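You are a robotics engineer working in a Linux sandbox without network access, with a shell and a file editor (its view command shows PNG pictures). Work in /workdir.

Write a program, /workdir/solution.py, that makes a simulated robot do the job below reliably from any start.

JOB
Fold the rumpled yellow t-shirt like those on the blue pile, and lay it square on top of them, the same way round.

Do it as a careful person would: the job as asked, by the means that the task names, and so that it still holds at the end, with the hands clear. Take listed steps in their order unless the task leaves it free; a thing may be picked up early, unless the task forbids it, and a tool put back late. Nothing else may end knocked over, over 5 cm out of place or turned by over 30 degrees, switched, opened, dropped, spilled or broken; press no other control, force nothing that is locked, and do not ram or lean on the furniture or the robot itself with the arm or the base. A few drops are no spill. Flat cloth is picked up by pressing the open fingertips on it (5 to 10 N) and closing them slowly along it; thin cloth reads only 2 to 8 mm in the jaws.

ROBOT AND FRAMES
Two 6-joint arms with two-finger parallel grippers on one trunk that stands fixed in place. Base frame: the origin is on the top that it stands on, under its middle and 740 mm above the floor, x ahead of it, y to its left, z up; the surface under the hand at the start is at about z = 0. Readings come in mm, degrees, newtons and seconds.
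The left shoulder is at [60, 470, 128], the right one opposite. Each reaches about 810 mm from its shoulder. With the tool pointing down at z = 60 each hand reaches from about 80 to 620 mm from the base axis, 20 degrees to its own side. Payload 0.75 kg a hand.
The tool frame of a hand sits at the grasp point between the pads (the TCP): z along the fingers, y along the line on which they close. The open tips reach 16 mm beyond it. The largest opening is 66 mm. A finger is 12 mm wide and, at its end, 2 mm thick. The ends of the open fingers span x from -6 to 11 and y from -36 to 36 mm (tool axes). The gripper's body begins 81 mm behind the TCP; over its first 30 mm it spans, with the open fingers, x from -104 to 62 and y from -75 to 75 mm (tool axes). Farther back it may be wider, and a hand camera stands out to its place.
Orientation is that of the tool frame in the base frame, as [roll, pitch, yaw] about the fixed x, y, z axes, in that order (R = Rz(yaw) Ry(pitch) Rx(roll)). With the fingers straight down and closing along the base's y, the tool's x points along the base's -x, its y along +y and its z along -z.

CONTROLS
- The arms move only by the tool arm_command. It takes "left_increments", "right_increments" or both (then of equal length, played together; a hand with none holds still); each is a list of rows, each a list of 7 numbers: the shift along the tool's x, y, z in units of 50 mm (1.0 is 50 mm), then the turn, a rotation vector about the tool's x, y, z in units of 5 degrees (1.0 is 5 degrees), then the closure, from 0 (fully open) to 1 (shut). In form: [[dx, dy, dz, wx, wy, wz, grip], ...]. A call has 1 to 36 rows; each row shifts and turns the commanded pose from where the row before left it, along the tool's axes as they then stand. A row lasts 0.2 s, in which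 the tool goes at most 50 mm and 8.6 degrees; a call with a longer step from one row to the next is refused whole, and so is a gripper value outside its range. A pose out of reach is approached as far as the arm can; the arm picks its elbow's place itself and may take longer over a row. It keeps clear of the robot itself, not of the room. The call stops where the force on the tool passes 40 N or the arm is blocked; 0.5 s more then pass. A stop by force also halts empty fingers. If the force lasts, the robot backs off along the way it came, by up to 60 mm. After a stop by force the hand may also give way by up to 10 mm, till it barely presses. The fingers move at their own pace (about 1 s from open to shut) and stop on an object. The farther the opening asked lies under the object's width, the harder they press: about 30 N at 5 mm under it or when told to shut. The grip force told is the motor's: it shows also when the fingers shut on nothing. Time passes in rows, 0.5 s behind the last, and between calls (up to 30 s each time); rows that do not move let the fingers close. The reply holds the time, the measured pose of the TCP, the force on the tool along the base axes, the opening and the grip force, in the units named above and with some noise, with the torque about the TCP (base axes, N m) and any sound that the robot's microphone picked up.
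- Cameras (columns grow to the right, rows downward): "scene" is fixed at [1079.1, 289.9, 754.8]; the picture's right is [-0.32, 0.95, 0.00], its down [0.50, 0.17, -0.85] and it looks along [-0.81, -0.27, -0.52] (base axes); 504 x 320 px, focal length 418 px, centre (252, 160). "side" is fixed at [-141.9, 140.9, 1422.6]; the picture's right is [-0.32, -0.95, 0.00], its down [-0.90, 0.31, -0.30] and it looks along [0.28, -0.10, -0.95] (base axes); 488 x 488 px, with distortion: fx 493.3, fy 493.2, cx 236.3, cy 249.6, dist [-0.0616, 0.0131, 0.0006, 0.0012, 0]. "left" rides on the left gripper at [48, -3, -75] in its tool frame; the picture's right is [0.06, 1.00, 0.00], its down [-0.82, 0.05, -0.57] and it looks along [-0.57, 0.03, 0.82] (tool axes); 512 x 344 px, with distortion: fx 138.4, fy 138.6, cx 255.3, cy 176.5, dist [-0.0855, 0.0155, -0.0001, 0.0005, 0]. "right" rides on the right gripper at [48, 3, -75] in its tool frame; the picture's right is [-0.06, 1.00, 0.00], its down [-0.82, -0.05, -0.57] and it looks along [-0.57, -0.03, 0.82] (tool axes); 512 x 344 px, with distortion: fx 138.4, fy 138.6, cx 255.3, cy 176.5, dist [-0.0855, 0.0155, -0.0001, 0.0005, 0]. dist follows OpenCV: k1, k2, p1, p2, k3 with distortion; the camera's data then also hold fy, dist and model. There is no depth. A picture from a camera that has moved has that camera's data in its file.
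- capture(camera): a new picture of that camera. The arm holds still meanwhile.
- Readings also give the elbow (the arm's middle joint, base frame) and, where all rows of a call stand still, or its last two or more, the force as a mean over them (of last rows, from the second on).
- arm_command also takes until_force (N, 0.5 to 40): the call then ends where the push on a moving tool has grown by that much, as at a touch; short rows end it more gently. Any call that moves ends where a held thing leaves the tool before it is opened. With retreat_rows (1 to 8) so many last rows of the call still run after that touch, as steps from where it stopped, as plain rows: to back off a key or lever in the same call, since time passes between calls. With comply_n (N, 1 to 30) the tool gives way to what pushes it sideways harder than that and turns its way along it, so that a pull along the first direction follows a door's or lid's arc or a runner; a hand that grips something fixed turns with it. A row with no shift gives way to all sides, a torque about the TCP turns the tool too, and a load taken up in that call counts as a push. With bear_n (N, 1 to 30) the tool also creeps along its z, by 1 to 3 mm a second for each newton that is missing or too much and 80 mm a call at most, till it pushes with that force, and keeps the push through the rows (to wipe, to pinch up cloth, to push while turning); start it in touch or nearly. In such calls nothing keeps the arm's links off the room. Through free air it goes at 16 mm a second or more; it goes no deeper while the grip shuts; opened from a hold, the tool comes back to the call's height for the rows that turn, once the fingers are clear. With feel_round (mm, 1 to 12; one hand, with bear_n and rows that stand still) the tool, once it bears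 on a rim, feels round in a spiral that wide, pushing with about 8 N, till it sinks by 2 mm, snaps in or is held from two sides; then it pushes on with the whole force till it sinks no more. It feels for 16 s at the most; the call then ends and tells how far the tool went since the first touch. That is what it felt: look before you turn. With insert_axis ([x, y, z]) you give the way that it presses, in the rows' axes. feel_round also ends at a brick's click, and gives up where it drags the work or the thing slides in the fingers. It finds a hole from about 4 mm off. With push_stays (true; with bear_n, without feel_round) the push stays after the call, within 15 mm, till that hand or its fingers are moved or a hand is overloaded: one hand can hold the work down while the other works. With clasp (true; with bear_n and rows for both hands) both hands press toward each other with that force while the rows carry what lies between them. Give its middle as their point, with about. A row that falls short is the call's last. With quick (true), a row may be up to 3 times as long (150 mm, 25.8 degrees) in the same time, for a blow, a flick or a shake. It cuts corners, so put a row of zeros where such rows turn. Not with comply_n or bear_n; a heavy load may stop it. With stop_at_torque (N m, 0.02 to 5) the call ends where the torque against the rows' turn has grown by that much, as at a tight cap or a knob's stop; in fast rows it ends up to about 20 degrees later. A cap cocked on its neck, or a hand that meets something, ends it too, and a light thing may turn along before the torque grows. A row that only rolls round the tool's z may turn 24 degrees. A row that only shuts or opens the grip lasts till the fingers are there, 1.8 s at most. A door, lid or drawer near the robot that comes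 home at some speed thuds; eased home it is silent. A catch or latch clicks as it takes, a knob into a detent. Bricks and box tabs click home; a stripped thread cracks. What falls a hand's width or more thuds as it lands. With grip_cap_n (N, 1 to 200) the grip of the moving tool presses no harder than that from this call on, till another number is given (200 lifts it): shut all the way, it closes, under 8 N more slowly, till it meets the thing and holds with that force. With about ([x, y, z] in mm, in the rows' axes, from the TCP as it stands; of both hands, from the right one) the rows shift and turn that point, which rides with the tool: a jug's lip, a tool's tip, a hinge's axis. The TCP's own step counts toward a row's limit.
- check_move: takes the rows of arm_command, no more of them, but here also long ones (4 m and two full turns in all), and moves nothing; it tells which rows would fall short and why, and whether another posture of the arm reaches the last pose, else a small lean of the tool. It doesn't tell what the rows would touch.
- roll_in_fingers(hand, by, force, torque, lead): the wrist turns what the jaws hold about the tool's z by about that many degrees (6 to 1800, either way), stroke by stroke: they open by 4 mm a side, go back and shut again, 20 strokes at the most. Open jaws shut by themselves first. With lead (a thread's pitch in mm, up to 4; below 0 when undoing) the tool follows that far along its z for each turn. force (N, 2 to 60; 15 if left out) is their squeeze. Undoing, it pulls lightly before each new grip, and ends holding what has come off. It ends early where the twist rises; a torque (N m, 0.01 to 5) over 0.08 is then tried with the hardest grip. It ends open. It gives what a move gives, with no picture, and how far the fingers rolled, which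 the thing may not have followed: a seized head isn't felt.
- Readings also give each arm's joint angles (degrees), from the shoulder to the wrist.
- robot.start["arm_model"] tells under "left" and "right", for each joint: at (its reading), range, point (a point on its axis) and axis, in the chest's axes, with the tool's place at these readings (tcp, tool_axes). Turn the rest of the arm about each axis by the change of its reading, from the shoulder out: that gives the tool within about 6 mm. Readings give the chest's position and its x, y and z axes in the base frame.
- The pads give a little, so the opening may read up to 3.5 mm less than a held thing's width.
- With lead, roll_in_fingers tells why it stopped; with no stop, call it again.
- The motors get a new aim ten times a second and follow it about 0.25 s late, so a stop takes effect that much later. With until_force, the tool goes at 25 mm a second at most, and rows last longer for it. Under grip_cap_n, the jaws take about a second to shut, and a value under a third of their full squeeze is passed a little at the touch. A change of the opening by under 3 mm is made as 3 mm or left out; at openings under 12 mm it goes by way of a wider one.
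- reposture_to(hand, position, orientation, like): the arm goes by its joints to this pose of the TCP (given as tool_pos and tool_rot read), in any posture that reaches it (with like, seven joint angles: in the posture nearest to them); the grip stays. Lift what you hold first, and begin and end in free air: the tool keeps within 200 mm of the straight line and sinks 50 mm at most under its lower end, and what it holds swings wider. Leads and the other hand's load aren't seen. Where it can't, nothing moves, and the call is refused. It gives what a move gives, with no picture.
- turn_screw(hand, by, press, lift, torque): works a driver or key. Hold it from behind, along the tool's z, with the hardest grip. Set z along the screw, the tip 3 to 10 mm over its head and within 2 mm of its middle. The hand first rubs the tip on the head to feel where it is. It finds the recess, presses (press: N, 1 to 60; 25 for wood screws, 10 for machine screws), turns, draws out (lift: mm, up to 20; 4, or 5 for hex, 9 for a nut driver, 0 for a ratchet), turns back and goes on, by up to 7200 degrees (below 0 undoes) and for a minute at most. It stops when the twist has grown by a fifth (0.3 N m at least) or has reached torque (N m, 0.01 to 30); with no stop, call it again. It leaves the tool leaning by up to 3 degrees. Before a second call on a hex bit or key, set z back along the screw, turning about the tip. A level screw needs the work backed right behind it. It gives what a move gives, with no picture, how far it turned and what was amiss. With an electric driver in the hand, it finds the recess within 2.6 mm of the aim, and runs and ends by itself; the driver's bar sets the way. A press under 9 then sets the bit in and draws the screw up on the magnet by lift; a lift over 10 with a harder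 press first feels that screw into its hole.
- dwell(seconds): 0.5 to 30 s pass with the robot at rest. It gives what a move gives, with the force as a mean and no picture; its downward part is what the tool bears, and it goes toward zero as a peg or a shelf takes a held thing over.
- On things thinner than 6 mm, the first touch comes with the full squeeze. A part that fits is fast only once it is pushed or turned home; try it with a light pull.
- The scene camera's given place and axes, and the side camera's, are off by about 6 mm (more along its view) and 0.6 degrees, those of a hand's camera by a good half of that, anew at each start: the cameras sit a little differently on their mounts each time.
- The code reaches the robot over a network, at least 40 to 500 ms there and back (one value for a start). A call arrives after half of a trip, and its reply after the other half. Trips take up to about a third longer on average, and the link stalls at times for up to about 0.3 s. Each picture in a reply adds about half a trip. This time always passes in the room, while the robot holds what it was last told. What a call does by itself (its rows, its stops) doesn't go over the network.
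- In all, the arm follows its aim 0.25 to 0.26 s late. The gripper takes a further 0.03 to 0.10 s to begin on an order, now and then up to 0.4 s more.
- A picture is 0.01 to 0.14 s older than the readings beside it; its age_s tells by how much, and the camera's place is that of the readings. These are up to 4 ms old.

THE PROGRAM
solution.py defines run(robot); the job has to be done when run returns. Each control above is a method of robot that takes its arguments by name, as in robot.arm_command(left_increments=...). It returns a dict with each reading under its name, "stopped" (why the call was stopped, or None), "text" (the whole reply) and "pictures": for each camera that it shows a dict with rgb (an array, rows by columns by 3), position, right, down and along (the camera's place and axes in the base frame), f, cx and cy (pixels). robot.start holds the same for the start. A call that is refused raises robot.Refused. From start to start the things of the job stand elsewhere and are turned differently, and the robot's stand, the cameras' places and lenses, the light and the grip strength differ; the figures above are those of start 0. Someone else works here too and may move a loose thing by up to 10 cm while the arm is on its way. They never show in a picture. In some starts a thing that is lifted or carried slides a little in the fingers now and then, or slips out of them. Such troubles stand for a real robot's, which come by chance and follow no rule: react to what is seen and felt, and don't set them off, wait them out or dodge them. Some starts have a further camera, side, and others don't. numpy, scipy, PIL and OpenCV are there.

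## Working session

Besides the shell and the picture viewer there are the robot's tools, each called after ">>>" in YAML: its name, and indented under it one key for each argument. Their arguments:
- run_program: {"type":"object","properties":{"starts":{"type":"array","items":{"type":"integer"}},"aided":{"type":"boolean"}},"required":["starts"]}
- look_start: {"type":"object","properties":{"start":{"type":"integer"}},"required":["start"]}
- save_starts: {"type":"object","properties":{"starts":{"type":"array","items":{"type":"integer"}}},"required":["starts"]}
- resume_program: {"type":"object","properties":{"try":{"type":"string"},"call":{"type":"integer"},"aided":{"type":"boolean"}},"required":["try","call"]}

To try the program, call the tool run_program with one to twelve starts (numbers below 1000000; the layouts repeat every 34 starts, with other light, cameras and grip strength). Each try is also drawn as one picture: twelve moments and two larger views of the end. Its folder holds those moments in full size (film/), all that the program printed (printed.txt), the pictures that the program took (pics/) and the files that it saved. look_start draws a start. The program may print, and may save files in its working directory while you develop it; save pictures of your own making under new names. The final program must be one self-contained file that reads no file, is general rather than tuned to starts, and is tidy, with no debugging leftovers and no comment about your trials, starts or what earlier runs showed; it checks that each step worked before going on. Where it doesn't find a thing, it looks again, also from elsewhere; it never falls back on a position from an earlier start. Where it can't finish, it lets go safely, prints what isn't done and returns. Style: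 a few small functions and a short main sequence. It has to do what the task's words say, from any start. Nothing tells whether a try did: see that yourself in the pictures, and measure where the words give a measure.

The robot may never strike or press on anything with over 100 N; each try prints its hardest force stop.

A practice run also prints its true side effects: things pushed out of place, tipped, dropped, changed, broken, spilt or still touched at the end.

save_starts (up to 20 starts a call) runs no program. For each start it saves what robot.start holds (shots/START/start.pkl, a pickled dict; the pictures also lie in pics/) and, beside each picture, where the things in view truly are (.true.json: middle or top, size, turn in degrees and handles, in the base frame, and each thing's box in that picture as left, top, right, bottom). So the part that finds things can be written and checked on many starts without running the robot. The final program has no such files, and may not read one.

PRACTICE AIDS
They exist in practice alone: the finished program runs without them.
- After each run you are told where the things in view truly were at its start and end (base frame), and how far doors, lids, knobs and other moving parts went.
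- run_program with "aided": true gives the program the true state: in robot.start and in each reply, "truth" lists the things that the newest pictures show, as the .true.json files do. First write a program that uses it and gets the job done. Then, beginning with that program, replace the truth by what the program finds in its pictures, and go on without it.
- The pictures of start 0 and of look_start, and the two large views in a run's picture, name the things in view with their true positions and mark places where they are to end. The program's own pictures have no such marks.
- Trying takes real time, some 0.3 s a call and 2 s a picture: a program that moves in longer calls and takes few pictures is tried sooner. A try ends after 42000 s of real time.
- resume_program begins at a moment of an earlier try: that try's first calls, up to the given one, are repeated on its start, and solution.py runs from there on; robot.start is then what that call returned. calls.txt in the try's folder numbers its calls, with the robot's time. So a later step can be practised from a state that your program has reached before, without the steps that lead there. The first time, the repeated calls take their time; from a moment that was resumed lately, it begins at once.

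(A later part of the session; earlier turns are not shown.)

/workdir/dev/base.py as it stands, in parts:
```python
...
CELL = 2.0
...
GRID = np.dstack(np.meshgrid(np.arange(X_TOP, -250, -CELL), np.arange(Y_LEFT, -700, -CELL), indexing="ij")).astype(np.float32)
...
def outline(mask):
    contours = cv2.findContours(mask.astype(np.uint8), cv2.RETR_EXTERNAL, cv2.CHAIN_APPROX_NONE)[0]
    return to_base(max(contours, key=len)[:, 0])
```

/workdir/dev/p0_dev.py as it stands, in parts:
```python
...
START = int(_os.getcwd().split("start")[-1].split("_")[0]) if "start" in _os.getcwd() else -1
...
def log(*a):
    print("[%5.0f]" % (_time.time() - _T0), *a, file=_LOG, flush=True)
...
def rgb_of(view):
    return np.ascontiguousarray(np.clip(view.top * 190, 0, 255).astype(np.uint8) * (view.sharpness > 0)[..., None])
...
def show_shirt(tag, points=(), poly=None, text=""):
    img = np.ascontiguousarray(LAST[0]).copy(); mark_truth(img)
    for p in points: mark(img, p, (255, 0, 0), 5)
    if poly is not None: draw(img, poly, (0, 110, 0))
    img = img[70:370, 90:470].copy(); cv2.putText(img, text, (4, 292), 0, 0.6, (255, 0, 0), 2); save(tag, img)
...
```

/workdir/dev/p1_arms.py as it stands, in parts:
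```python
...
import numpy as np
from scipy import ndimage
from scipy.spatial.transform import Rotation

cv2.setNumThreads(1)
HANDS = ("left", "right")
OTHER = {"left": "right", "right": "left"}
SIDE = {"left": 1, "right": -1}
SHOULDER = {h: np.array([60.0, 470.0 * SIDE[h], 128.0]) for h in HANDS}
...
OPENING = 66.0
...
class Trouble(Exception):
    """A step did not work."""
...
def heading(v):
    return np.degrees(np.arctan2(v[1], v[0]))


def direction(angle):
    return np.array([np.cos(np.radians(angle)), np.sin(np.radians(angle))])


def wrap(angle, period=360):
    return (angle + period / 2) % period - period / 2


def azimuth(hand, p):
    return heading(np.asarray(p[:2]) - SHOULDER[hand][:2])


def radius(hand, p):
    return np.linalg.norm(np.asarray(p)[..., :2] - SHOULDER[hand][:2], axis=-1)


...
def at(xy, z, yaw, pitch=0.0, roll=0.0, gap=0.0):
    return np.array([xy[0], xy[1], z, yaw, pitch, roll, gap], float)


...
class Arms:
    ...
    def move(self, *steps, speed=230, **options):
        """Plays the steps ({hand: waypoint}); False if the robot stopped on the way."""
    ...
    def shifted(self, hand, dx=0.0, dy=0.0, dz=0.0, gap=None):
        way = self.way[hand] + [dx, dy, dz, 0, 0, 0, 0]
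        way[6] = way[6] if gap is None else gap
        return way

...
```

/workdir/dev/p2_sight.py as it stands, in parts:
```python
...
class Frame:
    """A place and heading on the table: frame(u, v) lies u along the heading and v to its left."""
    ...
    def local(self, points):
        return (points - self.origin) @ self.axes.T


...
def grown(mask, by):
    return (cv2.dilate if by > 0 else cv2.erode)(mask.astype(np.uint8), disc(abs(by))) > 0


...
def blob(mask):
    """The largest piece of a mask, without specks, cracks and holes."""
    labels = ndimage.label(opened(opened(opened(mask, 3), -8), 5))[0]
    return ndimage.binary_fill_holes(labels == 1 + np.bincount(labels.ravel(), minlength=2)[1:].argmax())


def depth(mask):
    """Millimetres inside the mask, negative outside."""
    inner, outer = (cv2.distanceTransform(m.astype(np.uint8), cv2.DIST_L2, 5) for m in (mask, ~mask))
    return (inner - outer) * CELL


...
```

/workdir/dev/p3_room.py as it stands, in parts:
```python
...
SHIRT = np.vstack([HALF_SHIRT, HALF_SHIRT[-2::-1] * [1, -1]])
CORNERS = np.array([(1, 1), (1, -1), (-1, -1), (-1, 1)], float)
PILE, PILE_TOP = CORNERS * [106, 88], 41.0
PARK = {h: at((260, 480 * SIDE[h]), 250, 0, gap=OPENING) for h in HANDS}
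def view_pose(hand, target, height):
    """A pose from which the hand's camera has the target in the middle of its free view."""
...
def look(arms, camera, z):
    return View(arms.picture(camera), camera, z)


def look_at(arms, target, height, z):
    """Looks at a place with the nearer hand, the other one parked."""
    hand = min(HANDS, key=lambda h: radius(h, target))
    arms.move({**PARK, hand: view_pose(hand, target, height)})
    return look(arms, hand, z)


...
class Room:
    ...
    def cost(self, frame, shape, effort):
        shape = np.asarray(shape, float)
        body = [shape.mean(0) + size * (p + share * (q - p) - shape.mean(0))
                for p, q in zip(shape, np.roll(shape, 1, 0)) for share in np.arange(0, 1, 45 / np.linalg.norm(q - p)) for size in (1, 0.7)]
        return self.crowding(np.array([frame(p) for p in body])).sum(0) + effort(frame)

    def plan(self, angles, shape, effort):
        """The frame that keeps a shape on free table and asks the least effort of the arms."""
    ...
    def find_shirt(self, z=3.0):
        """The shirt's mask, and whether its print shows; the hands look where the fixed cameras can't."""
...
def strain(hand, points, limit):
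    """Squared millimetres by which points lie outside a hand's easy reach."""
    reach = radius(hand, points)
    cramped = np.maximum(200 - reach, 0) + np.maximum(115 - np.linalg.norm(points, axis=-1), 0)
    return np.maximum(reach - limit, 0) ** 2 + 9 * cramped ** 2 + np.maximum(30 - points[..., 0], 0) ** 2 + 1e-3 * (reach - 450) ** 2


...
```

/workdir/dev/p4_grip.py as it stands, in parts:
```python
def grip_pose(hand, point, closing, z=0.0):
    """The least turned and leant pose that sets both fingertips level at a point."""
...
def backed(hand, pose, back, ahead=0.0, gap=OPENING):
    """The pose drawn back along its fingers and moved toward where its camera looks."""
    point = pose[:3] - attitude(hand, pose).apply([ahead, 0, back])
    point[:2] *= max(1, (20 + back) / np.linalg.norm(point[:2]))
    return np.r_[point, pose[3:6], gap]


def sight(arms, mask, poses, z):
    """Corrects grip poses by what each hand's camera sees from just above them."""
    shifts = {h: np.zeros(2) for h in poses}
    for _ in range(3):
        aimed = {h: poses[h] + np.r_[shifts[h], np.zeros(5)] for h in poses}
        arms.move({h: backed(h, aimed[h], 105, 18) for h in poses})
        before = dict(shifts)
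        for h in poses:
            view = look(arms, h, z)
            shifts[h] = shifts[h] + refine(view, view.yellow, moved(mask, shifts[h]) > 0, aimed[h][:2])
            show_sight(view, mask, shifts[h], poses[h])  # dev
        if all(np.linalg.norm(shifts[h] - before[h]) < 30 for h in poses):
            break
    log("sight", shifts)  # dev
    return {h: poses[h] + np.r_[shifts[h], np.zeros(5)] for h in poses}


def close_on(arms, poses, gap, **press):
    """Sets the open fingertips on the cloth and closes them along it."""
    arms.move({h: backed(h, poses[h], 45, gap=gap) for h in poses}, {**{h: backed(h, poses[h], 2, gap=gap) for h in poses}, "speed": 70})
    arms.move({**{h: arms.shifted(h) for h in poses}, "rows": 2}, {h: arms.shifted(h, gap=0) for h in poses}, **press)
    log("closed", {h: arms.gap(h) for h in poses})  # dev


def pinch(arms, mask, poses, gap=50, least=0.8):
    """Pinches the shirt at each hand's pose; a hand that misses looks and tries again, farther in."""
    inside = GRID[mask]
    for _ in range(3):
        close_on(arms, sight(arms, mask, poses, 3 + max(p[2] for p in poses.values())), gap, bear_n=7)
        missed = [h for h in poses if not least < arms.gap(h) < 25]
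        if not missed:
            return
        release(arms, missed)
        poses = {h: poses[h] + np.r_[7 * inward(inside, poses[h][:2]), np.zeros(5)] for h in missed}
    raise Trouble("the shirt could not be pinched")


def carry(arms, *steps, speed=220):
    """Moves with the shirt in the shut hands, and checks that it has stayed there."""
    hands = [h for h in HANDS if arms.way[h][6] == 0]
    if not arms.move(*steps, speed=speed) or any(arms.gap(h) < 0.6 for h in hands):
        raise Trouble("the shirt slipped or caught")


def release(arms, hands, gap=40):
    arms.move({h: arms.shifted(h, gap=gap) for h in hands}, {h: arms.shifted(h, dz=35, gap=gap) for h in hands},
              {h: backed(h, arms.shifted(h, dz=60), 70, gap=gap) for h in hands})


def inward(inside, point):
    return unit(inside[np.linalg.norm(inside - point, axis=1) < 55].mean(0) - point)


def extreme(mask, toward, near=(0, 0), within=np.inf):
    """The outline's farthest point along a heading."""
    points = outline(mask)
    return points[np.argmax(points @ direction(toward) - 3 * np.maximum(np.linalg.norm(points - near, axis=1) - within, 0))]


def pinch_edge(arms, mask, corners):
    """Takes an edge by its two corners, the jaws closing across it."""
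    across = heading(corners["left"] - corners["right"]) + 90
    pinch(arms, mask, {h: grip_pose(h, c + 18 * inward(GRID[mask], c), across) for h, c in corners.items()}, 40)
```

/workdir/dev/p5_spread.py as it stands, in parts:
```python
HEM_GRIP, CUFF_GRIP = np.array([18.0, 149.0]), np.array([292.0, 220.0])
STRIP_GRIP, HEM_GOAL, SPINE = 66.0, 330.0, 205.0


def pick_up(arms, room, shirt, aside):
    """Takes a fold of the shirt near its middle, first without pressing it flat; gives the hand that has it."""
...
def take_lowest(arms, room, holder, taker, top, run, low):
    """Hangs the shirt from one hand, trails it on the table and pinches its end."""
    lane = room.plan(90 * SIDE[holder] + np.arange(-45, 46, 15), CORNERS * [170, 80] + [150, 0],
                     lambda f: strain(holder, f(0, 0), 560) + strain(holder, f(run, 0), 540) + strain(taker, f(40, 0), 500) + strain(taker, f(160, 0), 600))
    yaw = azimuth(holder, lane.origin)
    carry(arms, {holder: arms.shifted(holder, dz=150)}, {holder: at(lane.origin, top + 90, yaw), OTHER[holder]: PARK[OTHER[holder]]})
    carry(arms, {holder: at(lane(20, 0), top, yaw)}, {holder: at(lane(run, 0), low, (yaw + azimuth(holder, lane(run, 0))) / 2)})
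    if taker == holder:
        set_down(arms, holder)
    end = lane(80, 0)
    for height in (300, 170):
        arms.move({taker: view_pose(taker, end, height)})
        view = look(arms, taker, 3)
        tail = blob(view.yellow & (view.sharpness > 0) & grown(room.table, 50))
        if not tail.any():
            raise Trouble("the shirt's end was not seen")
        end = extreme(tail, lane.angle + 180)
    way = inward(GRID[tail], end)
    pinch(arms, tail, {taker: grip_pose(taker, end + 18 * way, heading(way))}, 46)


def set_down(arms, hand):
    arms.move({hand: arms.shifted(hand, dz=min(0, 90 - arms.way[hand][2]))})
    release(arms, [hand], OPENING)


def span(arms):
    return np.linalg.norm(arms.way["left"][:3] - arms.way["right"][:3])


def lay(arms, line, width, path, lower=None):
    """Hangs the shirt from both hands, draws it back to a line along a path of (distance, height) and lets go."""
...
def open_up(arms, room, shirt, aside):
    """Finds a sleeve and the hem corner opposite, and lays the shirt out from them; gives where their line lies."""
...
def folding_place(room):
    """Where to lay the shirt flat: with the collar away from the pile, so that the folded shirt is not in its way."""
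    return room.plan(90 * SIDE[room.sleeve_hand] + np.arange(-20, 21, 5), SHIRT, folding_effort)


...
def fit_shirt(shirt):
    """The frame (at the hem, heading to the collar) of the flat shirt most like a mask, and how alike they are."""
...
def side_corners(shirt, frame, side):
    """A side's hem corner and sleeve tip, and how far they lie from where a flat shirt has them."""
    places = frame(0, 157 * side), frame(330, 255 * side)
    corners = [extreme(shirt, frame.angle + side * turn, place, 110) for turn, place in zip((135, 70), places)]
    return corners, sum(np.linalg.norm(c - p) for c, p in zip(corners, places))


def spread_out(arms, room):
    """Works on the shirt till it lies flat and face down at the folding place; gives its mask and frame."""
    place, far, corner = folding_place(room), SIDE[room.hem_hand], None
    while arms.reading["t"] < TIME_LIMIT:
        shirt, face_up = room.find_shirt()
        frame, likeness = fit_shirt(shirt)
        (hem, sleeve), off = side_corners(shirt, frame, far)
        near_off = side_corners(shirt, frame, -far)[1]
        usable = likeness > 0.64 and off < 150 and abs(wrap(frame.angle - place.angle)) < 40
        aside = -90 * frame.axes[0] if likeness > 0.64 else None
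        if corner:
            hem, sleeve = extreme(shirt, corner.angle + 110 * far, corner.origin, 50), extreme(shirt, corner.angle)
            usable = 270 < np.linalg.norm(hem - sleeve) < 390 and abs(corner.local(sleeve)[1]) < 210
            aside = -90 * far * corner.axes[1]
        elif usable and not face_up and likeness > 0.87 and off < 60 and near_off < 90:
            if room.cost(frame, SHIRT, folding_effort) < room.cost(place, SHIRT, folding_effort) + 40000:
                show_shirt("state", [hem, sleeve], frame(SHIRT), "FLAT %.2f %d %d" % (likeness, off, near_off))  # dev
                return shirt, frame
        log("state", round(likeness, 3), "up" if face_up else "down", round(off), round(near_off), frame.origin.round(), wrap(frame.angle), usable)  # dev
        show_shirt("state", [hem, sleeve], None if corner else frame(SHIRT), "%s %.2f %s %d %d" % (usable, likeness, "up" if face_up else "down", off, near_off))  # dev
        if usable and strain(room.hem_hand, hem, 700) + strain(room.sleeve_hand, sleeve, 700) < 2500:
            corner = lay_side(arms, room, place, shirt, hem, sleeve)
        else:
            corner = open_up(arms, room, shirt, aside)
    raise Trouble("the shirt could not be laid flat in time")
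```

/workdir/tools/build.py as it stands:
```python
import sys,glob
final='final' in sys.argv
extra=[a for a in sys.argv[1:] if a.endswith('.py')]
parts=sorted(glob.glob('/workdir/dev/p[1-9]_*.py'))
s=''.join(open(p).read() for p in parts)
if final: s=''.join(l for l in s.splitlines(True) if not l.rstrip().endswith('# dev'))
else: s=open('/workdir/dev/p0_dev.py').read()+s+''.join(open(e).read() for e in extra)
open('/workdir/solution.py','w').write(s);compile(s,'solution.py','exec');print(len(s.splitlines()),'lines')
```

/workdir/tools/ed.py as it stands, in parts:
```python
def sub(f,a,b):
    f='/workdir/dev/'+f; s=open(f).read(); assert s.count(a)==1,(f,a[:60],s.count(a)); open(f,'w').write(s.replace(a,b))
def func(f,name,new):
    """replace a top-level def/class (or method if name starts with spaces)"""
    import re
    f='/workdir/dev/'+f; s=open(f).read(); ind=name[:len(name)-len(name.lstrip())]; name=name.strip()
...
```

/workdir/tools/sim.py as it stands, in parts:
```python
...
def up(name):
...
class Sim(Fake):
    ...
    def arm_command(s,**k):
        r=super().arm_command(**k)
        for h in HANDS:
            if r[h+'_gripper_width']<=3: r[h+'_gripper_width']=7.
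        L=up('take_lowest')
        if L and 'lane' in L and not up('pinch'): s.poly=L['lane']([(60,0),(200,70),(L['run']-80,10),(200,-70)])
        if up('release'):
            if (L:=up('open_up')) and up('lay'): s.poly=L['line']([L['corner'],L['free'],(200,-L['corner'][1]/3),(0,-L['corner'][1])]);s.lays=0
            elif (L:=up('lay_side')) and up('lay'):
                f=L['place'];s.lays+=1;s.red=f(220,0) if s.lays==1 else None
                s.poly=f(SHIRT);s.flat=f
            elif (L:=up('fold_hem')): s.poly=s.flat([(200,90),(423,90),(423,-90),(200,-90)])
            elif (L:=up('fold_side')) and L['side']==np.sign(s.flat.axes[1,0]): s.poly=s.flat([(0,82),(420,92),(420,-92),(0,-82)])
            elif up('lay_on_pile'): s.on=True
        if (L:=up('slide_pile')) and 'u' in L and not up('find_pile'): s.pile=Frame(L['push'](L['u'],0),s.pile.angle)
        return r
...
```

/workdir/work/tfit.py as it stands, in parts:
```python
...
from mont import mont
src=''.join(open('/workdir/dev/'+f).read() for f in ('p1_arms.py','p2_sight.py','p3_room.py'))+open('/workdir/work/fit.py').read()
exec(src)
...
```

```bash
cd /workdir
cp -r dev dev_034; cat tools/ed.py; python - <<'E'
import sys; sys.path.insert(0,'tools')
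from ed import sub, func
sub('p1_arms.py',"from scipy import ndimage\n","from scipy import ndimage\nfrom scipy.spatial import ConvexHull\n")
func('p4_grip.py','pinch','''def pinch(arms, mask, poses, gap=50, least=0.8):
    """Pinches the shirt at each hand's pose; a hand that misses tries again, wider, farther in and rolled a little."""
    inside = GRID[mask]
    for roll in (4, -8, 4, 0):
        close_on(arms, sight(arms, mask, poses, 3 + max(p[2] for p in poses.values())), gap, bear_n=7)
        missed = [h for h in poses if not least < arms.gap(h) < 25]
        if not missed:
            return
        release(arms, missed)
        poses, gap = {h: poses[h] + np.r_[5 * inward(inside, poses[h][:2]), 0, 0, 0, roll, 0] for h in missed}, gap + 6
    raise Trouble("the shirt could not be pinched")
''')
func('p4_grip.py','carry','''def carry(arms, *steps, speed=220, **options):
    """Moves with the shirt in the shut hands, and checks that it has stayed there."""
    hands = [h for h in HANDS if arms.way[h][6] == 0]
    if not arms.move(*steps, speed=speed, **options) or any(arms.gap(h) < 0.6 for h in hands):
        raise Trouble("the shirt slipped or caught")
''')
func('p4_grip.py','pinch_edge','''def pinch_tip(arms, mask, hand, tip):
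    way = inward(GRID[mask], tip)
    pinch(arms, mask, {hand: grip_pose(hand, tip + 18 * way, heading(way))}, 46)


def pinch_edge(arms, mask, corners):
    """Takes an edge by its two corners, the jaws closing across it."""
    across = heading(corners["left"] - corners["right"]) + 90
    pinch(arms, mask, {h: grip_pose(h, c + 18 * inward(GRID[mask], c), across) for h, c in corners.items()}, 40)
''')
func('p5_spread.py','pick_up','''def pick_up(arms, room, shirt):
    """Takes a fold of the shirt near its middle, from a heap without pressing it flat; gives the hand that has it."""
    heaped = shirt.sum() * CELL ** 2 < 55000
    for z, press in [(29, {})] * int(heaped) + [(4, {"bear_n": 7}), (4, {"bear_n": 9})]:
        view = look_at(arms, GRID[shirt].mean(0), 300, 20)
        if heaped:
            shirt = blob(view.yellow & (view.sharpness > 0) & grown(shirt, 130))
        if not (shirt & view.yellow).any():
            raise Trouble("the shirt is no longer where it was seen")
        inside = GRID[depth(shirt) > min(40, depth(shirt).max() - 3)]
        point = inside[np.linalg.norm(inside - GRID[shirt].mean(0), axis=1).argmin()]
        hand = room.hem_hand if radius(room.hem_hand, point) < 620 else room.sleeve_hand
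        z += PILE_TOP * (np.abs(room.pile.local(point)) < PILE[0] + 30).all()
        pose = grip_pose(hand, point, azimuth(hand, point) + 90, z)
        arms.move({**PARK, hand: backed(hand, pose, 110)})
        close_on(arms, {hand: pose}, OPENING, **press)
        if arms.gap(hand) > 1.5:
            return hand
        release(arms, [hand], OPENING)
    raise Trouble("the shirt could not be picked up")
''')
func('p5_spread.py','take_lowest','''def take_lowest(arms, room, holder, taker, length):
    """Hangs the shirt from one hand, trails it on the table and pinches its end."""
    run = length
    for _ in range(3):
        lane = room.plan(90 * SIDE[holder] + np.arange(-45, 46, 15), CORNERS * [185, 85] + [135, 0],
                         lambda f: strain(holder, f(0, 0), 560) + strain(holder, f(run, 0), 540) + strain(taker, f(40, 0), 500) + strain(taker, f(160, 0), 600))
        yaw, stop = azimuth(holder, lane.origin), lane(run, 0)
        carry(arms, {holder: arms.shifted(holder, dz=120)}, {holder: at(lane.origin, length + 90, yaw), OTHER[holder]: PARK[OTHER[holder]]})
        carry(arms, {holder: at(lane(30, 0), length, yaw)}, {holder: at(stop, length / 3, (yaw + azimuth(holder, stop)) / 2)})
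        if taker == holder:
            set_down(arms, holder)
        end = lane(80, 0)
        for height in (300, 170):
            arms.move({taker: view_pose(taker, end, height)})
            view = look(arms, taker, 3)
            tail = blob(view.yellow & (view.sharpness > 0) & grown(room.table, 50))
            if not tail.any():
                raise Trouble("the shirt's end was not seen")
            end = extreme(tail, lane.angle + 180)
        if radius(taker, end) < REACH:
            return pinch_tip(arms, tail, taker, end)
        run = length = max(length + REACH - 50 - radius(taker, end), 200)
    raise Trouble("the shirt's end stayed out of reach")
''')
sub('p5_spread.py',"    run = length\n    for _ in range(3):","    for _ in range(3):")
sub('p5_spread.py',"f(run, 0)","f(length, 0)"); sub('p5_spread.py',"lane(run, 0)","lane(length, 0)"); sub('p5_spread.py',"run = length = max","length = max")
sub('p5_spread.py',"STRIP_GRIP, HEM_GOAL, SPINE = 66.0, 330.0, 205.0\n","STRIP_GRIP, HEM_GOAL, SPINE = 66.0, 330.0, 205.0\nREACH = 610.0\n")
func('p5_spread.py','lay','''def lay(arms, line, width, paths, lower=0.0):
    """Hangs the shirt from both hands and draws it back to a line, along paths of (distance, height, speed).

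    The left hand holds a point that much lower on the hanging shirt than the right.
    """
    turn = wrap(line.angle + 90 - heading(arms.way["left"] - arms.way["right"]))
    facing = {h: line.angle - 90 * SIDE[h] for h in HANDS}
    yaws = {h: facing[h] + np.clip(wrap(arms.way[h][3] + turn - facing[h]), -20, 20) for h in HANDS}
    drops = {h: max(lower * SIDE[h], 0) for h in HANDS}

    def poses(out, z, speed=230, aside=0):
        ahead, down = direction(np.interp(z, (25, 250), (0, 90)))
        while True:
            step = {h: at(line(out + ahead * drops[h], aside + SIDE[h] * width / 2), z - down * drops[h], yaws[h]) for h in HANDS}
            if out <= 0 or all(np.linalg.norm(step[h][:3] - SHOULDER[h]) < 745 for h in HANDS):
                return {**step, "speed": speed}
            out -= 10

    carry(arms, {h: arms.shifted(h, dz=max(0, 110 - arms.way[h][2])) for h in HANDS}, *(poses(*p) for p in paths[0]))
    for path in paths[1:]:
        carry(arms, *(poses(*p) for p in path), quick=any(p[2] > 245 for p in path))
''')
func('p5_spread.py','open_up','''def open_up(arms, room, shirt, corners):
    """Gets a sleeve into one hand and the hem corner opposite into the other, and lays the shirt out from them."""
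    hem, sleeve = room.hem_hand, room.sleeve_hand
    holder = hem if list(corners) == [hem] else sleeve
    if corners:
        arms.move({OTHER[holder]: PARK[OTHER[holder]]})
        pinch_tip(arms, shirt, holder, corners[holder])
    else:
        take_lowest(arms, room, pick_up(arms, room, shirt), sleeve, 400)
        if arms.way[hem][6] == 0:
            set_down(arms, hem)
    take_lowest(arms, room, holder, OTHER[holder], 490)
    log("span", span(arms))  # dev
    width = min(span(arms) + 10, 470)
    corner, free = (0, SIDE[hem] * width / 2), (320, SIDE[hem] * (width / 2 - 110))
    line = room.plan(np.arange(-35, 36, 5), [corner, free, (200, -SIDE[hem] * 90), (0, -corner[1])],
                     lambda f: strain(hem, f(corner), 560) + strain(sleeve, f(free), 590) + strain(sleeve, f(0, -corner[1]), 560))
    lay(arms, line, width, [[(190, 400), (380, 400)], [(400, 310, 240), (130, 130, 240), (0, 25, 240)]])
    release(arms, HANDS)
''')
func('p5_spread.py','lay_side','''def lay_side(arms, room, place, shirt, corners):
    """Lifts the shirt by the hem corner and sleeve tip of one side and draws it flat toward the robot."""
    pinch_edge(arms, shirt, corners)
    collar = SIDE[room.sleeve_hand]
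    width, lower = min(span(arms) + 5, 305) * direction(17)
    lay(arms, Frame(place(169, 225 * collar), place.angle - 90 * collar), width,
        [[(300, 540)], [(550, 520, 240), (0, 25, 240)]], -collar * lower)
    release(arms, HANDS)


def far_side(shirt):
    """The hem corner and sleeve tip of the farthest side that shows its armpit, a notch with a long and a short leg."""
    points, sides = outline(shirt), []
    hull = np.sort(ConvexHull(points).vertices)
    for first, last in zip(hull, np.roll(hull, -1)):
        bay = np.roll(points, -first, 0)[:(last - first) % len(points) + 1]
        along, across = np.abs(Frame(bay[0], heading(bay[-1] - bay[0])).local(bay).T)
        if across.max() > 28 and along[-1] > 130:
            end, cuff = (bay[0], bay[-1]) if along[across.argmax()] > along[-1] / 2 else (bay[-1], bay[0])
            armpit = Frame(bay[across.argmax()], heading(bay[across.argmax()] - end))
            side = np.sign(armpit.local(cuff)[1])
            hem = extreme(shirt, armpit.angle + 135 * side, armpit(-230, 0), 90)
            sleeve = extreme(shirt, armpit.angle + 65 * side, armpit(60, 80 * side), 90)
            if 235 < np.linalg.norm(hem - sleeve) < 385:
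                sides.append((side * armpit.axes[1, 0], hem, sleeve))
    return max(sides, key=lambda s: s[0])[1:] if sides else ()
''')
func('p5_spread.py','spread_out','''def spread_out(arms, room):
    """Works on the shirt till it lies flat and face down at the folding place; gives its mask and frame."""
    place, far, lays = folding_place(room), SIDE[room.hem_hand], 0
    while arms.reading["t"] < TIME_LIMIT:
        shirt, face_up = room.find_shirt()
        frame, likeness = fit_shirt(shirt)
        off, near_off = (side_corners(shirt, frame, side)[1] for side in (far, -far))
        side = zip((room.hem_hand, room.sleeve_hand), far_side(shirt))
        corners = {h: c for h, c in side if radius(h, c) < REACH + 20 and likeness > 0.4}
        log("state", round(likeness, 3), "up" if face_up else "down", round(off), round(near_off), frame.origin.round(), wrap(frame.angle), list(corners))  # dev
        show_shirt("state", list(corners.values()), frame(SHIRT) if likeness > 0.7 else None, "%.2f %s %d %d" % (likeness, "up" if face_up else "down", off, near_off))  # dev
        if not face_up and likeness > 0.87 and off < 60 and near_off < 90 and abs(wrap(frame.angle - place.angle)) < 40:
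            if room.cost(frame, SHIRT, folding_effort) < room.cost(place, SHIRT, folding_effort) + 40000:
                return shirt, frame
        if len(corners) == 2 and (corners["left"] - corners["right"])[1] > 0 and lays < 3:
            lays += 1
            lay_side(arms, room, place, shirt, corners)
        else:
            lays = 0
            open_up(arms, room, shirt, corners)
    raise Trouble("the shirt could not be laid flat in time")
''')
E
cat > dev/e35.py <<'E'

TIME_LIMIT = 260
VARIANTS = {
 "A": (17, 0, [[(300, 540), (550, 540)], [(520, 480, 240), (0, 25, 240)]]),
 "B": (17, 0, [[(300, 540)], [(550, 520, 240), (0, 25, 240)]]),
 "C": (8, 0, [[(300, 540)], [(550, 510, 240), (0, 25, 240)]]),
 "D": (27, 0, [[(300, 540)], [(550, 520, 240), (0, 25, 240)]]),
 "E": (17, 0, [[(330, 540)], [(540, 500, 540), (470, 260, 630), (330, 120, 240), (100, 50, 240), (0, 25, 240)]]),
 "F": (17, 0, [[(220, 540)], [(540, 480, 560), (480, 190, 745), (330, 80, 240), (0, 25, 240)]]),
 "G": (17, 0, [[(300, 540)], [(550, 520, 240), (450, 300, 240), (300, 110, 240), (0, 25, 240)]]),
 "H": (17, 0, [[(300, 540)], [(550, 520, 240, 100), (250, 200, 240, 100), (0, 25, 240)]]),
}
GRIPS = [0]
def lay_side(arms, room, place, shirt, corners):
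    pinch_edge(arms, shirt, corners)
    collar = SIDE[room.sleeve_hand]
    d = min(span(arms) + 5, 305)
    GRIPS[0] += 1
    names = list("AEBFCGDH"); k = (START * 3 + GRIPS[0]) % 8
    for name in names[k:] + names[:k] + ["E"] * (GRIPS[0] == 1):
        phi, extra, paths = VARIANTS[name]
        paths = [[p if len(p) < 4 else (*p[:3], -collar * p[3]) for p in path] for path in paths]
        width, lower = (d + extra) * direction(phi)
        angle = place.angle - (90 - 17 + phi) * collar
        origin = Frame(place(169 + 146, 225 * collar), angle)(0, -collar * width / 2)
        lay(arms, Frame(origin, angle), width, paths, -collar * lower)
        view = look(arms, "side", 3)
        LAST[:] = [rgb_of(view), None]
        log("RESULT", GRIPS[0], name, TRUTH["shirt"].get("lies_open"), round(d))
        show_shirt("land", [], place(SHIRT), "%d%s %s" % (GRIPS[0], name, TRUTH["shirt"].get("lies_open")))
    release(arms, HANDS)
    if GRIPS[0] >= 2:
        room.find_shirt(); show_shirt("state", [], None, "end")
        globals()["TIME_LIMIT"] = 0
E
sed -n 1,200p tools/sim.py
```

```text
def sub(f,a,b):
    f='/workdir/dev/'+f; s=open(f).read(); assert s.count(a)==1,(f,a[:60],s.count(a)); open(f,'w').write(s.replace(a,b))
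def func(f,name,new):
    """replace a top-level def/class (or method if name starts with spaces)"""
    import re
    f='/workdir/dev/'+f; s=open(f).read(); ind=name[:len(name)-len(name.lstrip())]; name=name.strip()
    m=re.search(r'^%s(def|class) %s\b.*?(?=\n+(?:%s)\S|\n*\Z)'%(ind,name,'|'.join(' '*k for k in range(0,len(ind)+1,4))),s,re.S|re.M); assert m,name
    open(f,'w').write(s[:m.start()]+new.strip('\n')+s[m.end():])
"""Scripted stand-in with a flat renderer: catches crashes and unreachable waypoints."""
import sys,os,pickle,json,inspect,numpy as np,cv2
from scipy.spatial.transform import Rotation as R
sys.path.insert(0,'/workdir/tools')
from fake import Fake
n=int(sys.argv[1]);wrong=len(sys.argv)>2 and sys.argv[2]=='wrong';d=f'/tmp/fake_start{n}';os.system(f'rm -rf {d}');os.makedirs(d);os.chdir(d)
G={};exec(compile(open('/workdir/solution.py').read(),'/workdir/solution.py','exec'),G);globals().update({k:G[k] for k in('Frame','SHIRT','CORNERS','PILE','direction','GRID','painted','to_cell','HANDS')})
def up(name):
    for f in inspect.stack(0):
        if f.function==name: return f.frame.f_locals
class Sim(Fake):
    def __init__(s,n):
        super().__init__(n);T=json.load(open(f'/workdir/shots/{n%34}/pics/000_scene.true.json'))['things']+s.start['truth']+json.load(open(f'/workdir/shots/{n%34}/pics/000_left.true.json'))['things']+json.load(open(f'/workdir/shots/{n%34}/pics/000_right.true.json'))['things']
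        t=[x for x in T if 'blue' in x['name'] and x['centre'][2]>20][0];s.pile=Frame(t['centre'][:2],t['yaw']+90)
        y=[x for x in T if 'yellow' in x['name']][0];s.poly=Frame(y['centre'][:2],20)([(110,0),(60,70),(0,100),(-90,60),(-100,-50),(0,-95)]);s.red=None;s.on=False;s.lays=0
        X,Y=GRID[...,0],GRID[...,1];c=s.pile.origin
        s.table=(X<c[0]+381) if c[0]<300 else (X-Y<640) if c[1]>0 else (X+Y<652)
        s.start.pop('truth');s.start['t']=0;s.r=dict(s.start);s.worst=0
    def arm_command(s,**k):
        r=super().arm_command(**k)
        for h in HANDS:
            if r[h+'_gripper_width']<=3: r[h+'_gripper_width']=7.
        L=up('take_lowest')
        if L and 'lane' in L and not up('pinch'): s.poly=L['lane']([(60,0),(200,70),(L['run']-80,10),(200,-70)])
        if up('release'):
            if (L:=up('open_up')) and up('lay'): s.poly=L['line']([L['corner'],L['free'],(200,-L['corner'][1]/3),(0,-L['corner'][1])]);s.lays=0
            elif (L:=up('lay_side')) and up('lay'):
                f=L['place'];s.lays+=1;s.red=f(220,0) if s.lays==1 else None
                s.poly=f(SHIRT);s.flat=f
            elif (L:=up('fold_hem')): s.poly=s.flat([(200,90),(423,90),(423,-90),(200,-90)])
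            elif (L:=up('fold_side')) and L['side']==np.sign(s.flat.axes[1,0]): s.poly=s.flat([(0,82),(420,92),(420,-92),(0,-82)])
            elif up('lay_on_pile'): s.on=True
        if (L:=up('slide_pile')) and 'u' in L and not up('find_pile'): s.pile=Frame(L['push'](L['u'],0),s.pile.angle)
        return r
    def capture(s,camera):
        p=dict(s.start['pictures'][camera])
        if camera in HANDS:
            Q0=R.from_euler('xyz',s.start[camera+'_tool_rot'],degrees=True);Q=R.from_euler('xyz',s.r[camera+'_tool_rot'],degrees=True)*Q0.inv()
            p['position']=Q.apply(np.array(p['position'])-s.start[camera+'_tool_pos'])+s.r[camera+'_tool_pos']
            for k in('right','down','along'): p[k]=Q.apply(np.array(p[k],float))
        p['dist']=[0]*5;H,W=p['rgb'].shape[:2];u,v=np.meshgrid(np.arange(W),np.arange(H))
        ray=((u-p['cx'])/p['f'])[...,None]*np.array(p['right'])+((v-p['cy'])/p.get('fy',p['f']))[...,None]*np.array(p['down'])+np.array(p['along'])
        img=np.full((H,W,3),120,np.uint8)
        def put(mask,z,col):
            t=(z-p['position'][2])/np.minimum(ray[...,2],-1e-3);c=to_cell(np.array(p['position'][:2])+t[...,None]*ray[...,:2]).astype(np.float32)
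            img[cv2.remap(mask.astype(np.uint8),c[...,0],c[...,1],cv2.INTER_NEAREST)>0]=col
        put(s.table,0,(205,205,205))
        if not s.on: put(painted(s.poly),3,(190,152,58))
        if s.red is not None: put(painted(s.red+CORNERS*18),3,(220,70,60))
        put(painted(s.pile(PILE)),41,(60,100,165));put(painted(s.pile(CORNERS*15+[-78,0])),41,(50,130,70))
        if s.on: put(painted(s.pile(PILE*1.03)),60,(190,152,58))
        put(painted(s.pile(CORNERS*18)),60 if s.on else 41,(220,70,60))
        p['rgb']=img;s.r['t']+=0.3;return {'pictures':{camera:p}}
S=Sim(n);G['run'](S);print(n,'t=%.0f'%S.r['t'])
os.system(r"grep -v ' t=\|saved\|sight\|closed' log.txt | cut -c8-150 | head -40")
```

```bash
cd /workdir; python - <<'E'
s=open('tools/sim.py').read()
s=s.replace("L['run']-80","L['length']-80")
s=s.replace("""if (L:=up('open_up')) and up('lay'): s.poly=L['line']([L['corner'],L['free'],(200,-L['corner'][1]/3),(0,-L['corner'][1])]);s.lays=0""",
"""if (L:=up('open_up')) and 'line' in L:
                g=np.sign(L['corner'][1]);s.poly=L['line'](np.array([(0,0),(190,-150),(220,-110),(300,-150),(200,-330),(0,-450)])*[1,g]+L['corner']);s.lays=0""")
s=s.replace("elif (L:=up('lay_side')) and up('lay'):","elif (L:=up('lay_side')) and 'collar' in L:")
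open('tools/sim.py','w').write(s)
E
sed -i 's/TRUTH\["shirt"\].get/TRUTH.get("shirt", {}).get/g' dev/e35.py
python tools/build.py dev/e35.py; for n in 1 3 17; do timeout 500 python tools/sim.py $n 2>&1 | tail -32 | cut -c1-150 | grep -v RESULT; done
```

```text
1072 lines
 pile [ 486. -441.] [ 486. -441.] 47 None None
 plan [ 225. -175.] 85 323
 state 0.187 down 354 354 [ 332. -314.] 142.0 []
 plan [237.5  62.5] -90 88
 plan [262.5 -62.5] 90 199
 span 440.1740164356975
 plan [75. 50.] 10 310
 state 0.514 down 187 249 [ 12. 227.] -42.0 ['right', 'left']
 state 0.986 up 10 6 [ 224. -177.] 85.0 ['right', 'left']
 TROUBLE the shirt could not be laid flat in time
Not done: the shirt could not be laid flat in time.
1 t=269
 pile [118. 204.] [118. 204.] -179 None None
 plan [237.5 100. ] -90 1309
 state 0.187 down 358 359 [205.  12.] -109.0 []
 plan [ 387.5 -125. ] -90 20
 plan [262.5  50. ] -90 460
 span 437.8489632697484
 plan [ 200. -300.] 15 534
 state 0.512 down 188 178 [ 119. -126.] -36.0 ['left', 'right']
 state 0.995 up 5 5 [237. 101.] -90.0 ['left', 'right']
 TROUBLE the shirt could not be laid flat in time
Not done: the shirt could not be laid flat in time.
3 t=266
 pile [440. 344.] [440. 344.] 136 None None
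 plan [200.  187.5] -80 360
 state 0.188 down 366 375 [ 305. -129.] 120.0 []
 plan [237.5 -62.5] 90 88
 plan [262.5  62.5] -90 199
 span 437.8489632697484
 plan [ 75. -50.] -10 305
 state 0.514 down 203 211 [  -6. -199.] 36.0 ['left', 'right']
 state 0.991 up 10 6 [201. 188.] -80.0 ['left', 'right']
 TROUBLE the shirt could not be laid flat in time
Not done: the shirt could not be laid flat in time.
17 t=266
```

>>> run_program:
  starts: [0,1,13,2,4,8,17,7,3,12,196,55]
  aided: true

```text
start 0: the program ran to its end; ended at 298 s after 131 calls; force stops 0; side effects: none; picture: runs/035_start0/film.png
truly, at the start (base frame, mm): yellow t-shirt middle [85.0, -151.0, 28.0], its own corners (two of the hem, then the upper outer ends) [[40.0, -199.0, 2.0], [131.0, -213.0, 2.0], [169.0, -199.0, 1.0], [-8.0, -152.0, 1.0]], the middle of its top edge [149.0, -72.0, 2.0], 20% lying open; folded blue t-shirt middle [414.0, -370.0, 31.0], turned -44.0 degrees; folded blue t-shirt middle [420.0, -377.0, 10.0], turned -46.0 degrees
truly, at the end (base frame, mm): yellow t-shirt middle [229.0, 29.0, 4.0], its own corners (two of the hem, then the upper outer ends) [[343.0, -223.0, 2.0], [66.0, -152.0, 23.0], [18.0, 190.0, 19.0], [367.0, 80.0, 1.0]], the middle of its top edge [274.0, 220.0, 2.0], 94% lying open; folded blue t-shirt middle [414.0, -370.0, 31.0], turned -44.0 degrees; folded blue t-shirt middle [420.0, -377.0, 10.0], turned -46.0 degrees
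Not done: the shirt could not be laid flat in time.

start 1: the program ran to its end; ended at 277 s after 116 calls; force stops 0; side effects: none; picture: runs/035_start1/film.png
truly, at the start (base frame, mm): yellow t-shirt middle [166.0, -180.0, 28.0], its own corners (two of the hem, then the upper outer ends) [[127.0, -233.0, 2.0], [219.0, -236.0, 2.0], [255.0, -217.0, 1.0], [73.0, -192.0, 1.0]], the middle of its top edge [220.0, -93.0, 2.0], 20% lying open; folded blue t-shirt middle [485.0, -441.0, 31.0], turned -44.0 degrees; folded blue t-shirt middle [491.0, -448.0, 10.0], turned -46.0 degrees
truly, at the end (base frame, mm): yellow t-shirt middle [212.0, 55.0, 6.0], its own corners (two of the hem, then the upper outer ends) [[356.0, -151.0, 2.0], [133.0, -170.0, 5.0], [86.0, 178.0, 21.0], [388.0, 152.0, 1.0]], the middle of its top edge [173.0, 226.0, 2.0], 83% lying open; folded blue t-shirt middle [485.0, -441.0, 31.0], turned -44.0 degrees; folded blue t-shirt middle [491.0, -448.0, 10.0], turned -46.0 degrees
Not done: the shirt could not be laid flat in time.

start 13: the program ran to its end; ended at 266 s after 132 calls; force stops 0; side effects: none; picture: runs/035_start13/film.png
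truly, at the start (base frame, mm): yellow t-shirt middle [167.0, -79.0, 28.0], its own corners (two of the hem, then the upper outer ends) [[109.0, -109.0, 2.0], [190.0, -154.0, 2.0], [230.0, -153.0, 1.0], [79.0, -49.0, 1.0]], the middle of its top edge [254.0, -26.0, 2.0], 20% lying open; folded blue t-shirt middle [415.0, -370.0, 31.0], turned -44.0 degrees; folded blue t-shirt middle [420.0, -377.0, 10.0], turned -46.0 degrees
truly, at the end (base frame, mm): yellow t-shirt middle [238.0, 42.0, 6.0], its own corners (two of the hem, then the upper outer ends) [[312.0, -206.0, 2.0], [86.0, -117.0, 19.0], [28.0, 186.0, 21.0], [481.0, 74.0, 1.0]], the middle of its top edge [280.0, 227.0, 2.0], 88% lying open; folded blue t-shirt middle [415.0, -370.0, 31.0], turned -44.0 degrees; folded blue t-shirt middle [420.0, -377.0, 10.0], turned -46.0 degrees
Not done: the shirt could not be laid flat in time.

start 2: the program ran to its end; ended at 382 s after 171 calls; force stops 1, the hardest at 56 N; side effects: none; picture: runs/035_start2/film.png
truly, at the start (base frame, mm): yellow t-shirt middle [143.0, -123.0, 28.0], its own corners (two of the hem, then the upper outer ends) [[81.0, -143.0, 2.0], [153.0, -200.0, 2.0], [194.0, -205.0, 1.0], [60.0, -79.0, 1.0]], the middle of its top edge [237.0, -84.0, 2.0], 20% lying open; folded blue t-shirt middle [485.0, -441.0, 31.0], turned -44.0 degrees; folded blue t-shirt middle [491.0, -448.0, 10.0], turned -46.0 degrees
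truly, at the end (base frame, mm): yellow t-shirt middle [444.0, -471.0, 55.0], its own corners (two of the hem, then the upper outer ends) [[449.0, -364.0, 45.0], [569.0, -511.0, 30.0], [480.0, -449.0, 56.0], [451.0, -441.0, 46.0]], the middle of its top edge [509.0, -364.0, 43.0], 31% lying open; folded blue t-shirt middle [470.0, -456.0, 31.0], turned -41.0 degrees; folded blue t-shirt middle [469.0, -449.0, 10.0], turned -42.0 degrees
Not done: the pile could not be slid into place.

start 4: the program ran to its end; ended at 286 s after 124 calls; force stops 0; side effects: none; picture: runs/035_start4/film.png
truly, at the start (base frame, mm): yellow t-shirt middle [273.0, 103.0, 28.0], its own corners (two of the hem, then the upper outer ends) [[313.0, 51.0, 2.0], [343.0, 137.0, 2.0], [335.0, 178.0, 1.0], [259.0, 11.0, 1.0]], the middle of its top edge [206.0, 180.0, 2.0], 20% lying open; folded blue t-shirt middle [512.0, 414.0, 31.0], turned 46.0 degrees; folded blue t-shirt middle [518.0, 420.0, 10.0], turned 44.0 degrees
truly, at the end (base frame, mm): yellow t-shirt middle [154.0, -67.0, 5.0], its own corners (two of the hem, then the upper outer ends) [[106.0, 196.0, 28.0], [234.0, -29.0, 1.0], [-13.0, -280.0, 8.0], [382.0, -9.0, 5.0]], the middle of its top edge [235.0, -223.0, 2.0], 72% lying open; sale sign middle [332.0, 658.0, 71.0], turned 45.0 degrees; folded blue t-shirt middle [512.0, 414.0, 31.0], turned 46.0 degrees; folded blue t-shirt middle [518.0, 420.0, 10.0], turned 44.0 degrees
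Not done: the shirt could not be laid flat in time.

start 8: the program ran to its end; ended at 328 s after 126 calls; force stops 0; side effects: sale tee is still touched; picture: runs/035_start8/film.png
truly, at the start (base frame, mm): yellow t-shirt middle [236.0, 33.0, 28.0], its own corners (two of the hem, then the upper outer ends) [[262.0, -27.0, 2.0], [311.0, 50.0, 2.0], [313.0, 91.0, 1.0], [200.0, -53.0, 1.0]], the middle of its top edge [188.0, 123.0, 2.0], 20% lying open; folded blue t-shirt middle [512.0, 414.0, 31.0], turned 46.0 degrees; folded blue t-shirt middle [518.0, 420.0, 10.0], turned 44.0 degrees
truly, at the end (base frame, mm): yellow t-shirt middle [205.0, -22.0, 7.0], its own corners (two of the hem, then the upper outer ends) [[293.0, 190.0, 16.0], [28.0, 145.0, 2.0], [10.0, -183.0, 21.0], [462.0, -61.0, 11.0]], the middle of its top edge [217.0, -55.0, 13.0], 75% lying open; sale sign middle [332.0, 658.0, 71.0], turned 45.0 degrees; folded blue t-shirt middle [512.0, 414.0, 31.0], turned 46.0 degrees; folded blue t-shirt middle [518.0, 420.0, 10.0], turned 44.0 degrees
Not done: the shirt could not be laid flat in time.

start 17: the program ran to its end; ended at 272 s after 130 calls; force stops 0; side effects: sale tee is still touched; picture: runs/035_start17/film.png
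truly, at the start (base frame, mm): yellow t-shirt middle [202.0, 60.0, 28.0], its own corners (two of the hem, then the upper outer ends) [[222.0, -2.0, 2.0], [278.0, 71.0, 2.0], [284.0, 111.0, 1.0], [158.0, -23.0, 1.0]], the middle of its top edge [162.0, 154.0, 2.0], 20% lying open; folded blue t-shirt middle [441.0, 344.0, 31.0], turned 46.0 degrees; folded blue t-shirt middle [448.0, 349.0, 10.0], turned 44.0 degrees; sale sign middle [262.0, 587.0, 71.0], turned 45.0 degrees
truly, at the end (base frame, mm): yellow t-shirt middle [197.0, -16.0, 8.0], its own corners (two of the hem, then the upper outer ends) [[244.0, 155.0, 2.0], [17.0, 138.0, 12.0], [28.0, -160.0, 7.0], [321.0, -93.0, 1.0]], the middle of its top edge [237.0, -167.0, 2.0], 75% lying open; sale sign middle [262.0, 587.0, 71.0], turned 45.0 degrees; folded blue t-shirt middle [441.0, 344.0, 31.0], turned 46.0 degrees; folded blue t-shirt middle [448.0, 349.0, 10.0], turned 43.0 degrees
Not done: the shirt slipped or caught.

start 7: the program ran to its end; ended at 351 s after 125 calls; force stops 0; side effects: none; picture: runs/035_start7/film.png
truly, at the start (base frame, mm): yellow t-shirt middle [284.0, 148.0, 28.0], its own corners (two of the hem, then the upper outer ends) [[325.0, 97.0, 2.0], [353.0, 184.0, 2.0], [344.0, 224.0, 1.0], [272.0, 55.0, 1.0]], the middle of its top edge [215.0, 223.0, 2.0], 21% lying open; folded blue t-shirt middle [512.0, 414.0, 31.0], turned 46.0 degrees; folded blue t-shirt middle [518.0, 420.0, 10.0], turned 44.0 degrees; sale sign middle [332.0, 658.0, 71.0], turned 45.0 degrees
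truly, at the end (base frame, mm): yellow t-shirt middle [190.0, -21.0, 8.0], its own corners (two of the hem, then the upper outer ends) [[221.0, 112.0, 2.0], [63.0, 69.0, 33.0], [4.0, -182.0, 12.0], [439.0, -20.0, 11.0]], the middle of its top edge [250.0, -197.0, 3.0], 74% lying open; sale sign middle [332.0, 658.0, 71.0], turned 45.0 degrees; folded blue t-shirt middle [512.0, 414.0, 31.0], turned 46.0 degrees; folded blue t-shirt middle [518.0, 420.0, 10.0], turned 44.0 degrees
Not done: the shirt could not be laid flat in time.

start 3: the program ran to its end; ended at 345 s after 125 calls; force stops 0; side effects: none; picture: runs/035_start3/film.png
truly, at the start (base frame, mm): yellow t-shirt middle [141.0, -199.0, 28.0], its own corners (two of the hem, then the upper outer ends) [[197.0, -234.0, 2.0], [194.0, -142.0, 2.0], [173.0, -107.0, 1.0], [160.0, -290.0, 1.0]], the middle of its top edge [52.0, -151.0, 2.0], 21% lying open; folded blue t-shirt middle [119.0, 205.0, 31.0], turned 91.0 degrees
truly, at the end (base frame, mm): yellow t-shirt middle [251.0, -113.0, 4.0], its own corners (two of the hem, then the upper outer ends) [[80.0, 95.0, 8.0], [381.0, 116.0, 2.0], [498.0, -184.0, 7.0], [30.0, -241.0, 21.0]], the middle of its top edge [278.0, -285.0, 2.0], 95% lying open; folded blue t-shirt middle [119.0, 205.0, 31.0], turned 91.0 degrees; folded blue t-shirt middle [120.0, 213.0, 10.0], turned 89.0 degrees
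Not done: the shirt could not be laid flat in time.

start 12: the program ran to its end; ended at 320 s after 128 calls; force stops 0; side effects: none; picture: runs/035_start12/film.png
truly, at the start (base frame, mm): yellow t-shirt middle [222.0, -189.0, 28.0], its own corners (two of the hem, then the upper outer ends) [[282.0, -216.0, 2.0], [266.0, -126.0, 2.0], [240.0, -94.0, 1.0], [254.0, -277.0, 1.0]], the middle of its top edge [127.0, -155.0, 2.0], 20% lying open; folded blue t-shirt middle [219.0, 205.0, 31.0], turned 91.0 degrees; folded blue t-shirt middle [220.0, 213.0, 10.0], turned 89.0 degrees
truly, at the end (base frame, mm): yellow t-shirt middle [255.0, -139.0, 5.0], its own corners (two of the hem, then the upper outer ends) [[145.0, 100.0, 7.0], [427.0, 47.0, 2.0], [482.0, -247.0, 3.0], [18.0, -206.0, 14.0]], the middle of its top edge [238.0, -331.0, 2.0], 92% lying open; folded blue t-shirt middle [219.0, 205.0, 31.0], turned 91.0 degrees; folded blue t-shirt middle [220.0, 213.0, 10.0], turned 89.0 degrees
Not done: the shirt could not be laid flat in time.

start 196: the program ran to its end; ended at 350 s after 162 calls; force stops 0; side effects: none; picture: runs/035_start196/film.png
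truly, at the start (base frame, mm): yellow t-shirt middle [134.0, -257.0, 28.0], its own corners (two of the hem, then the upper outer ends) [[199.0, -267.0, 2.0], [160.0, -184.0, 2.0], [127.0, -161.0, 1.0], [188.0, -334.0, 1.0]], the middle of its top edge [33.0, -248.0, 2.0], 20% lying open; folded blue t-shirt middle [119.0, 205.0, 31.0], turned 91.0 degrees; folded blue t-shirt middle [120.0, 213.0, 10.0], turned 89.0 degrees
truly, at the end (base frame, mm): yellow t-shirt middle [240.0, -103.0, 5.0], its own corners (two of the hem, then the upper outer ends) [[413.0, 101.0, 13.0], [157.0, 90.0, 12.0], [6.0, -169.0, 17.0], [471.0, -240.0, 8.0]], the middle of its top edge [243.0, -184.0, 6.0], 80% lying open; folded blue t-shirt middle [115.0, 211.0, 31.0], turned 94.0 degrees; folded blue t-shirt middle [120.0, 214.0, 10.0], turned 89.0 degrees
Not done: the shirt could not be laid flat in time.

start 55: the program ran to its end; ended at 270 s after 114 calls; force stops 0; side effects: none; picture: runs/035_start55/film.png
truly, at the start (base frame, mm): yellow t-shirt middle [157.0, -238.0, 28.0], its own corners (two of the hem, then the upper outer ends) [[222.0, -250.0, 2.0], [185.0, -166.0, 2.0], [152.0, -142.0, 1.0], [209.0, -316.0, 1.0]], the middle of its top edge [56.0, -228.0, 2.0], 20% lying open; folded blue t-shirt middle [119.0, 205.0, 31.0], turned 91.0 degrees; folded blue t-shirt middle [120.0, 213.0, 10.0], turned 89.0 degrees
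truly, at the end (base frame, mm): yellow t-shirt middle [122.0, -98.0, 16.0], its own corners (two of the hem, then the upper outer ends) [[278.0, -58.0, 2.0], [101.0, 104.0, 20.0], [192.0, 44.0, 1.0], [60.0, -258.0, 25.0]], the middle of its top edge [88.0, -142.0, 2.0], 32% lying open; folded blue t-shirt middle [119.0, 205.0, 31.0], turned 91.0 degrees; folded blue t-shirt middle [120.0, 213.0, 10.0], turned 89.0 degrees
Not done: the shirt could not be laid flat in time.
```

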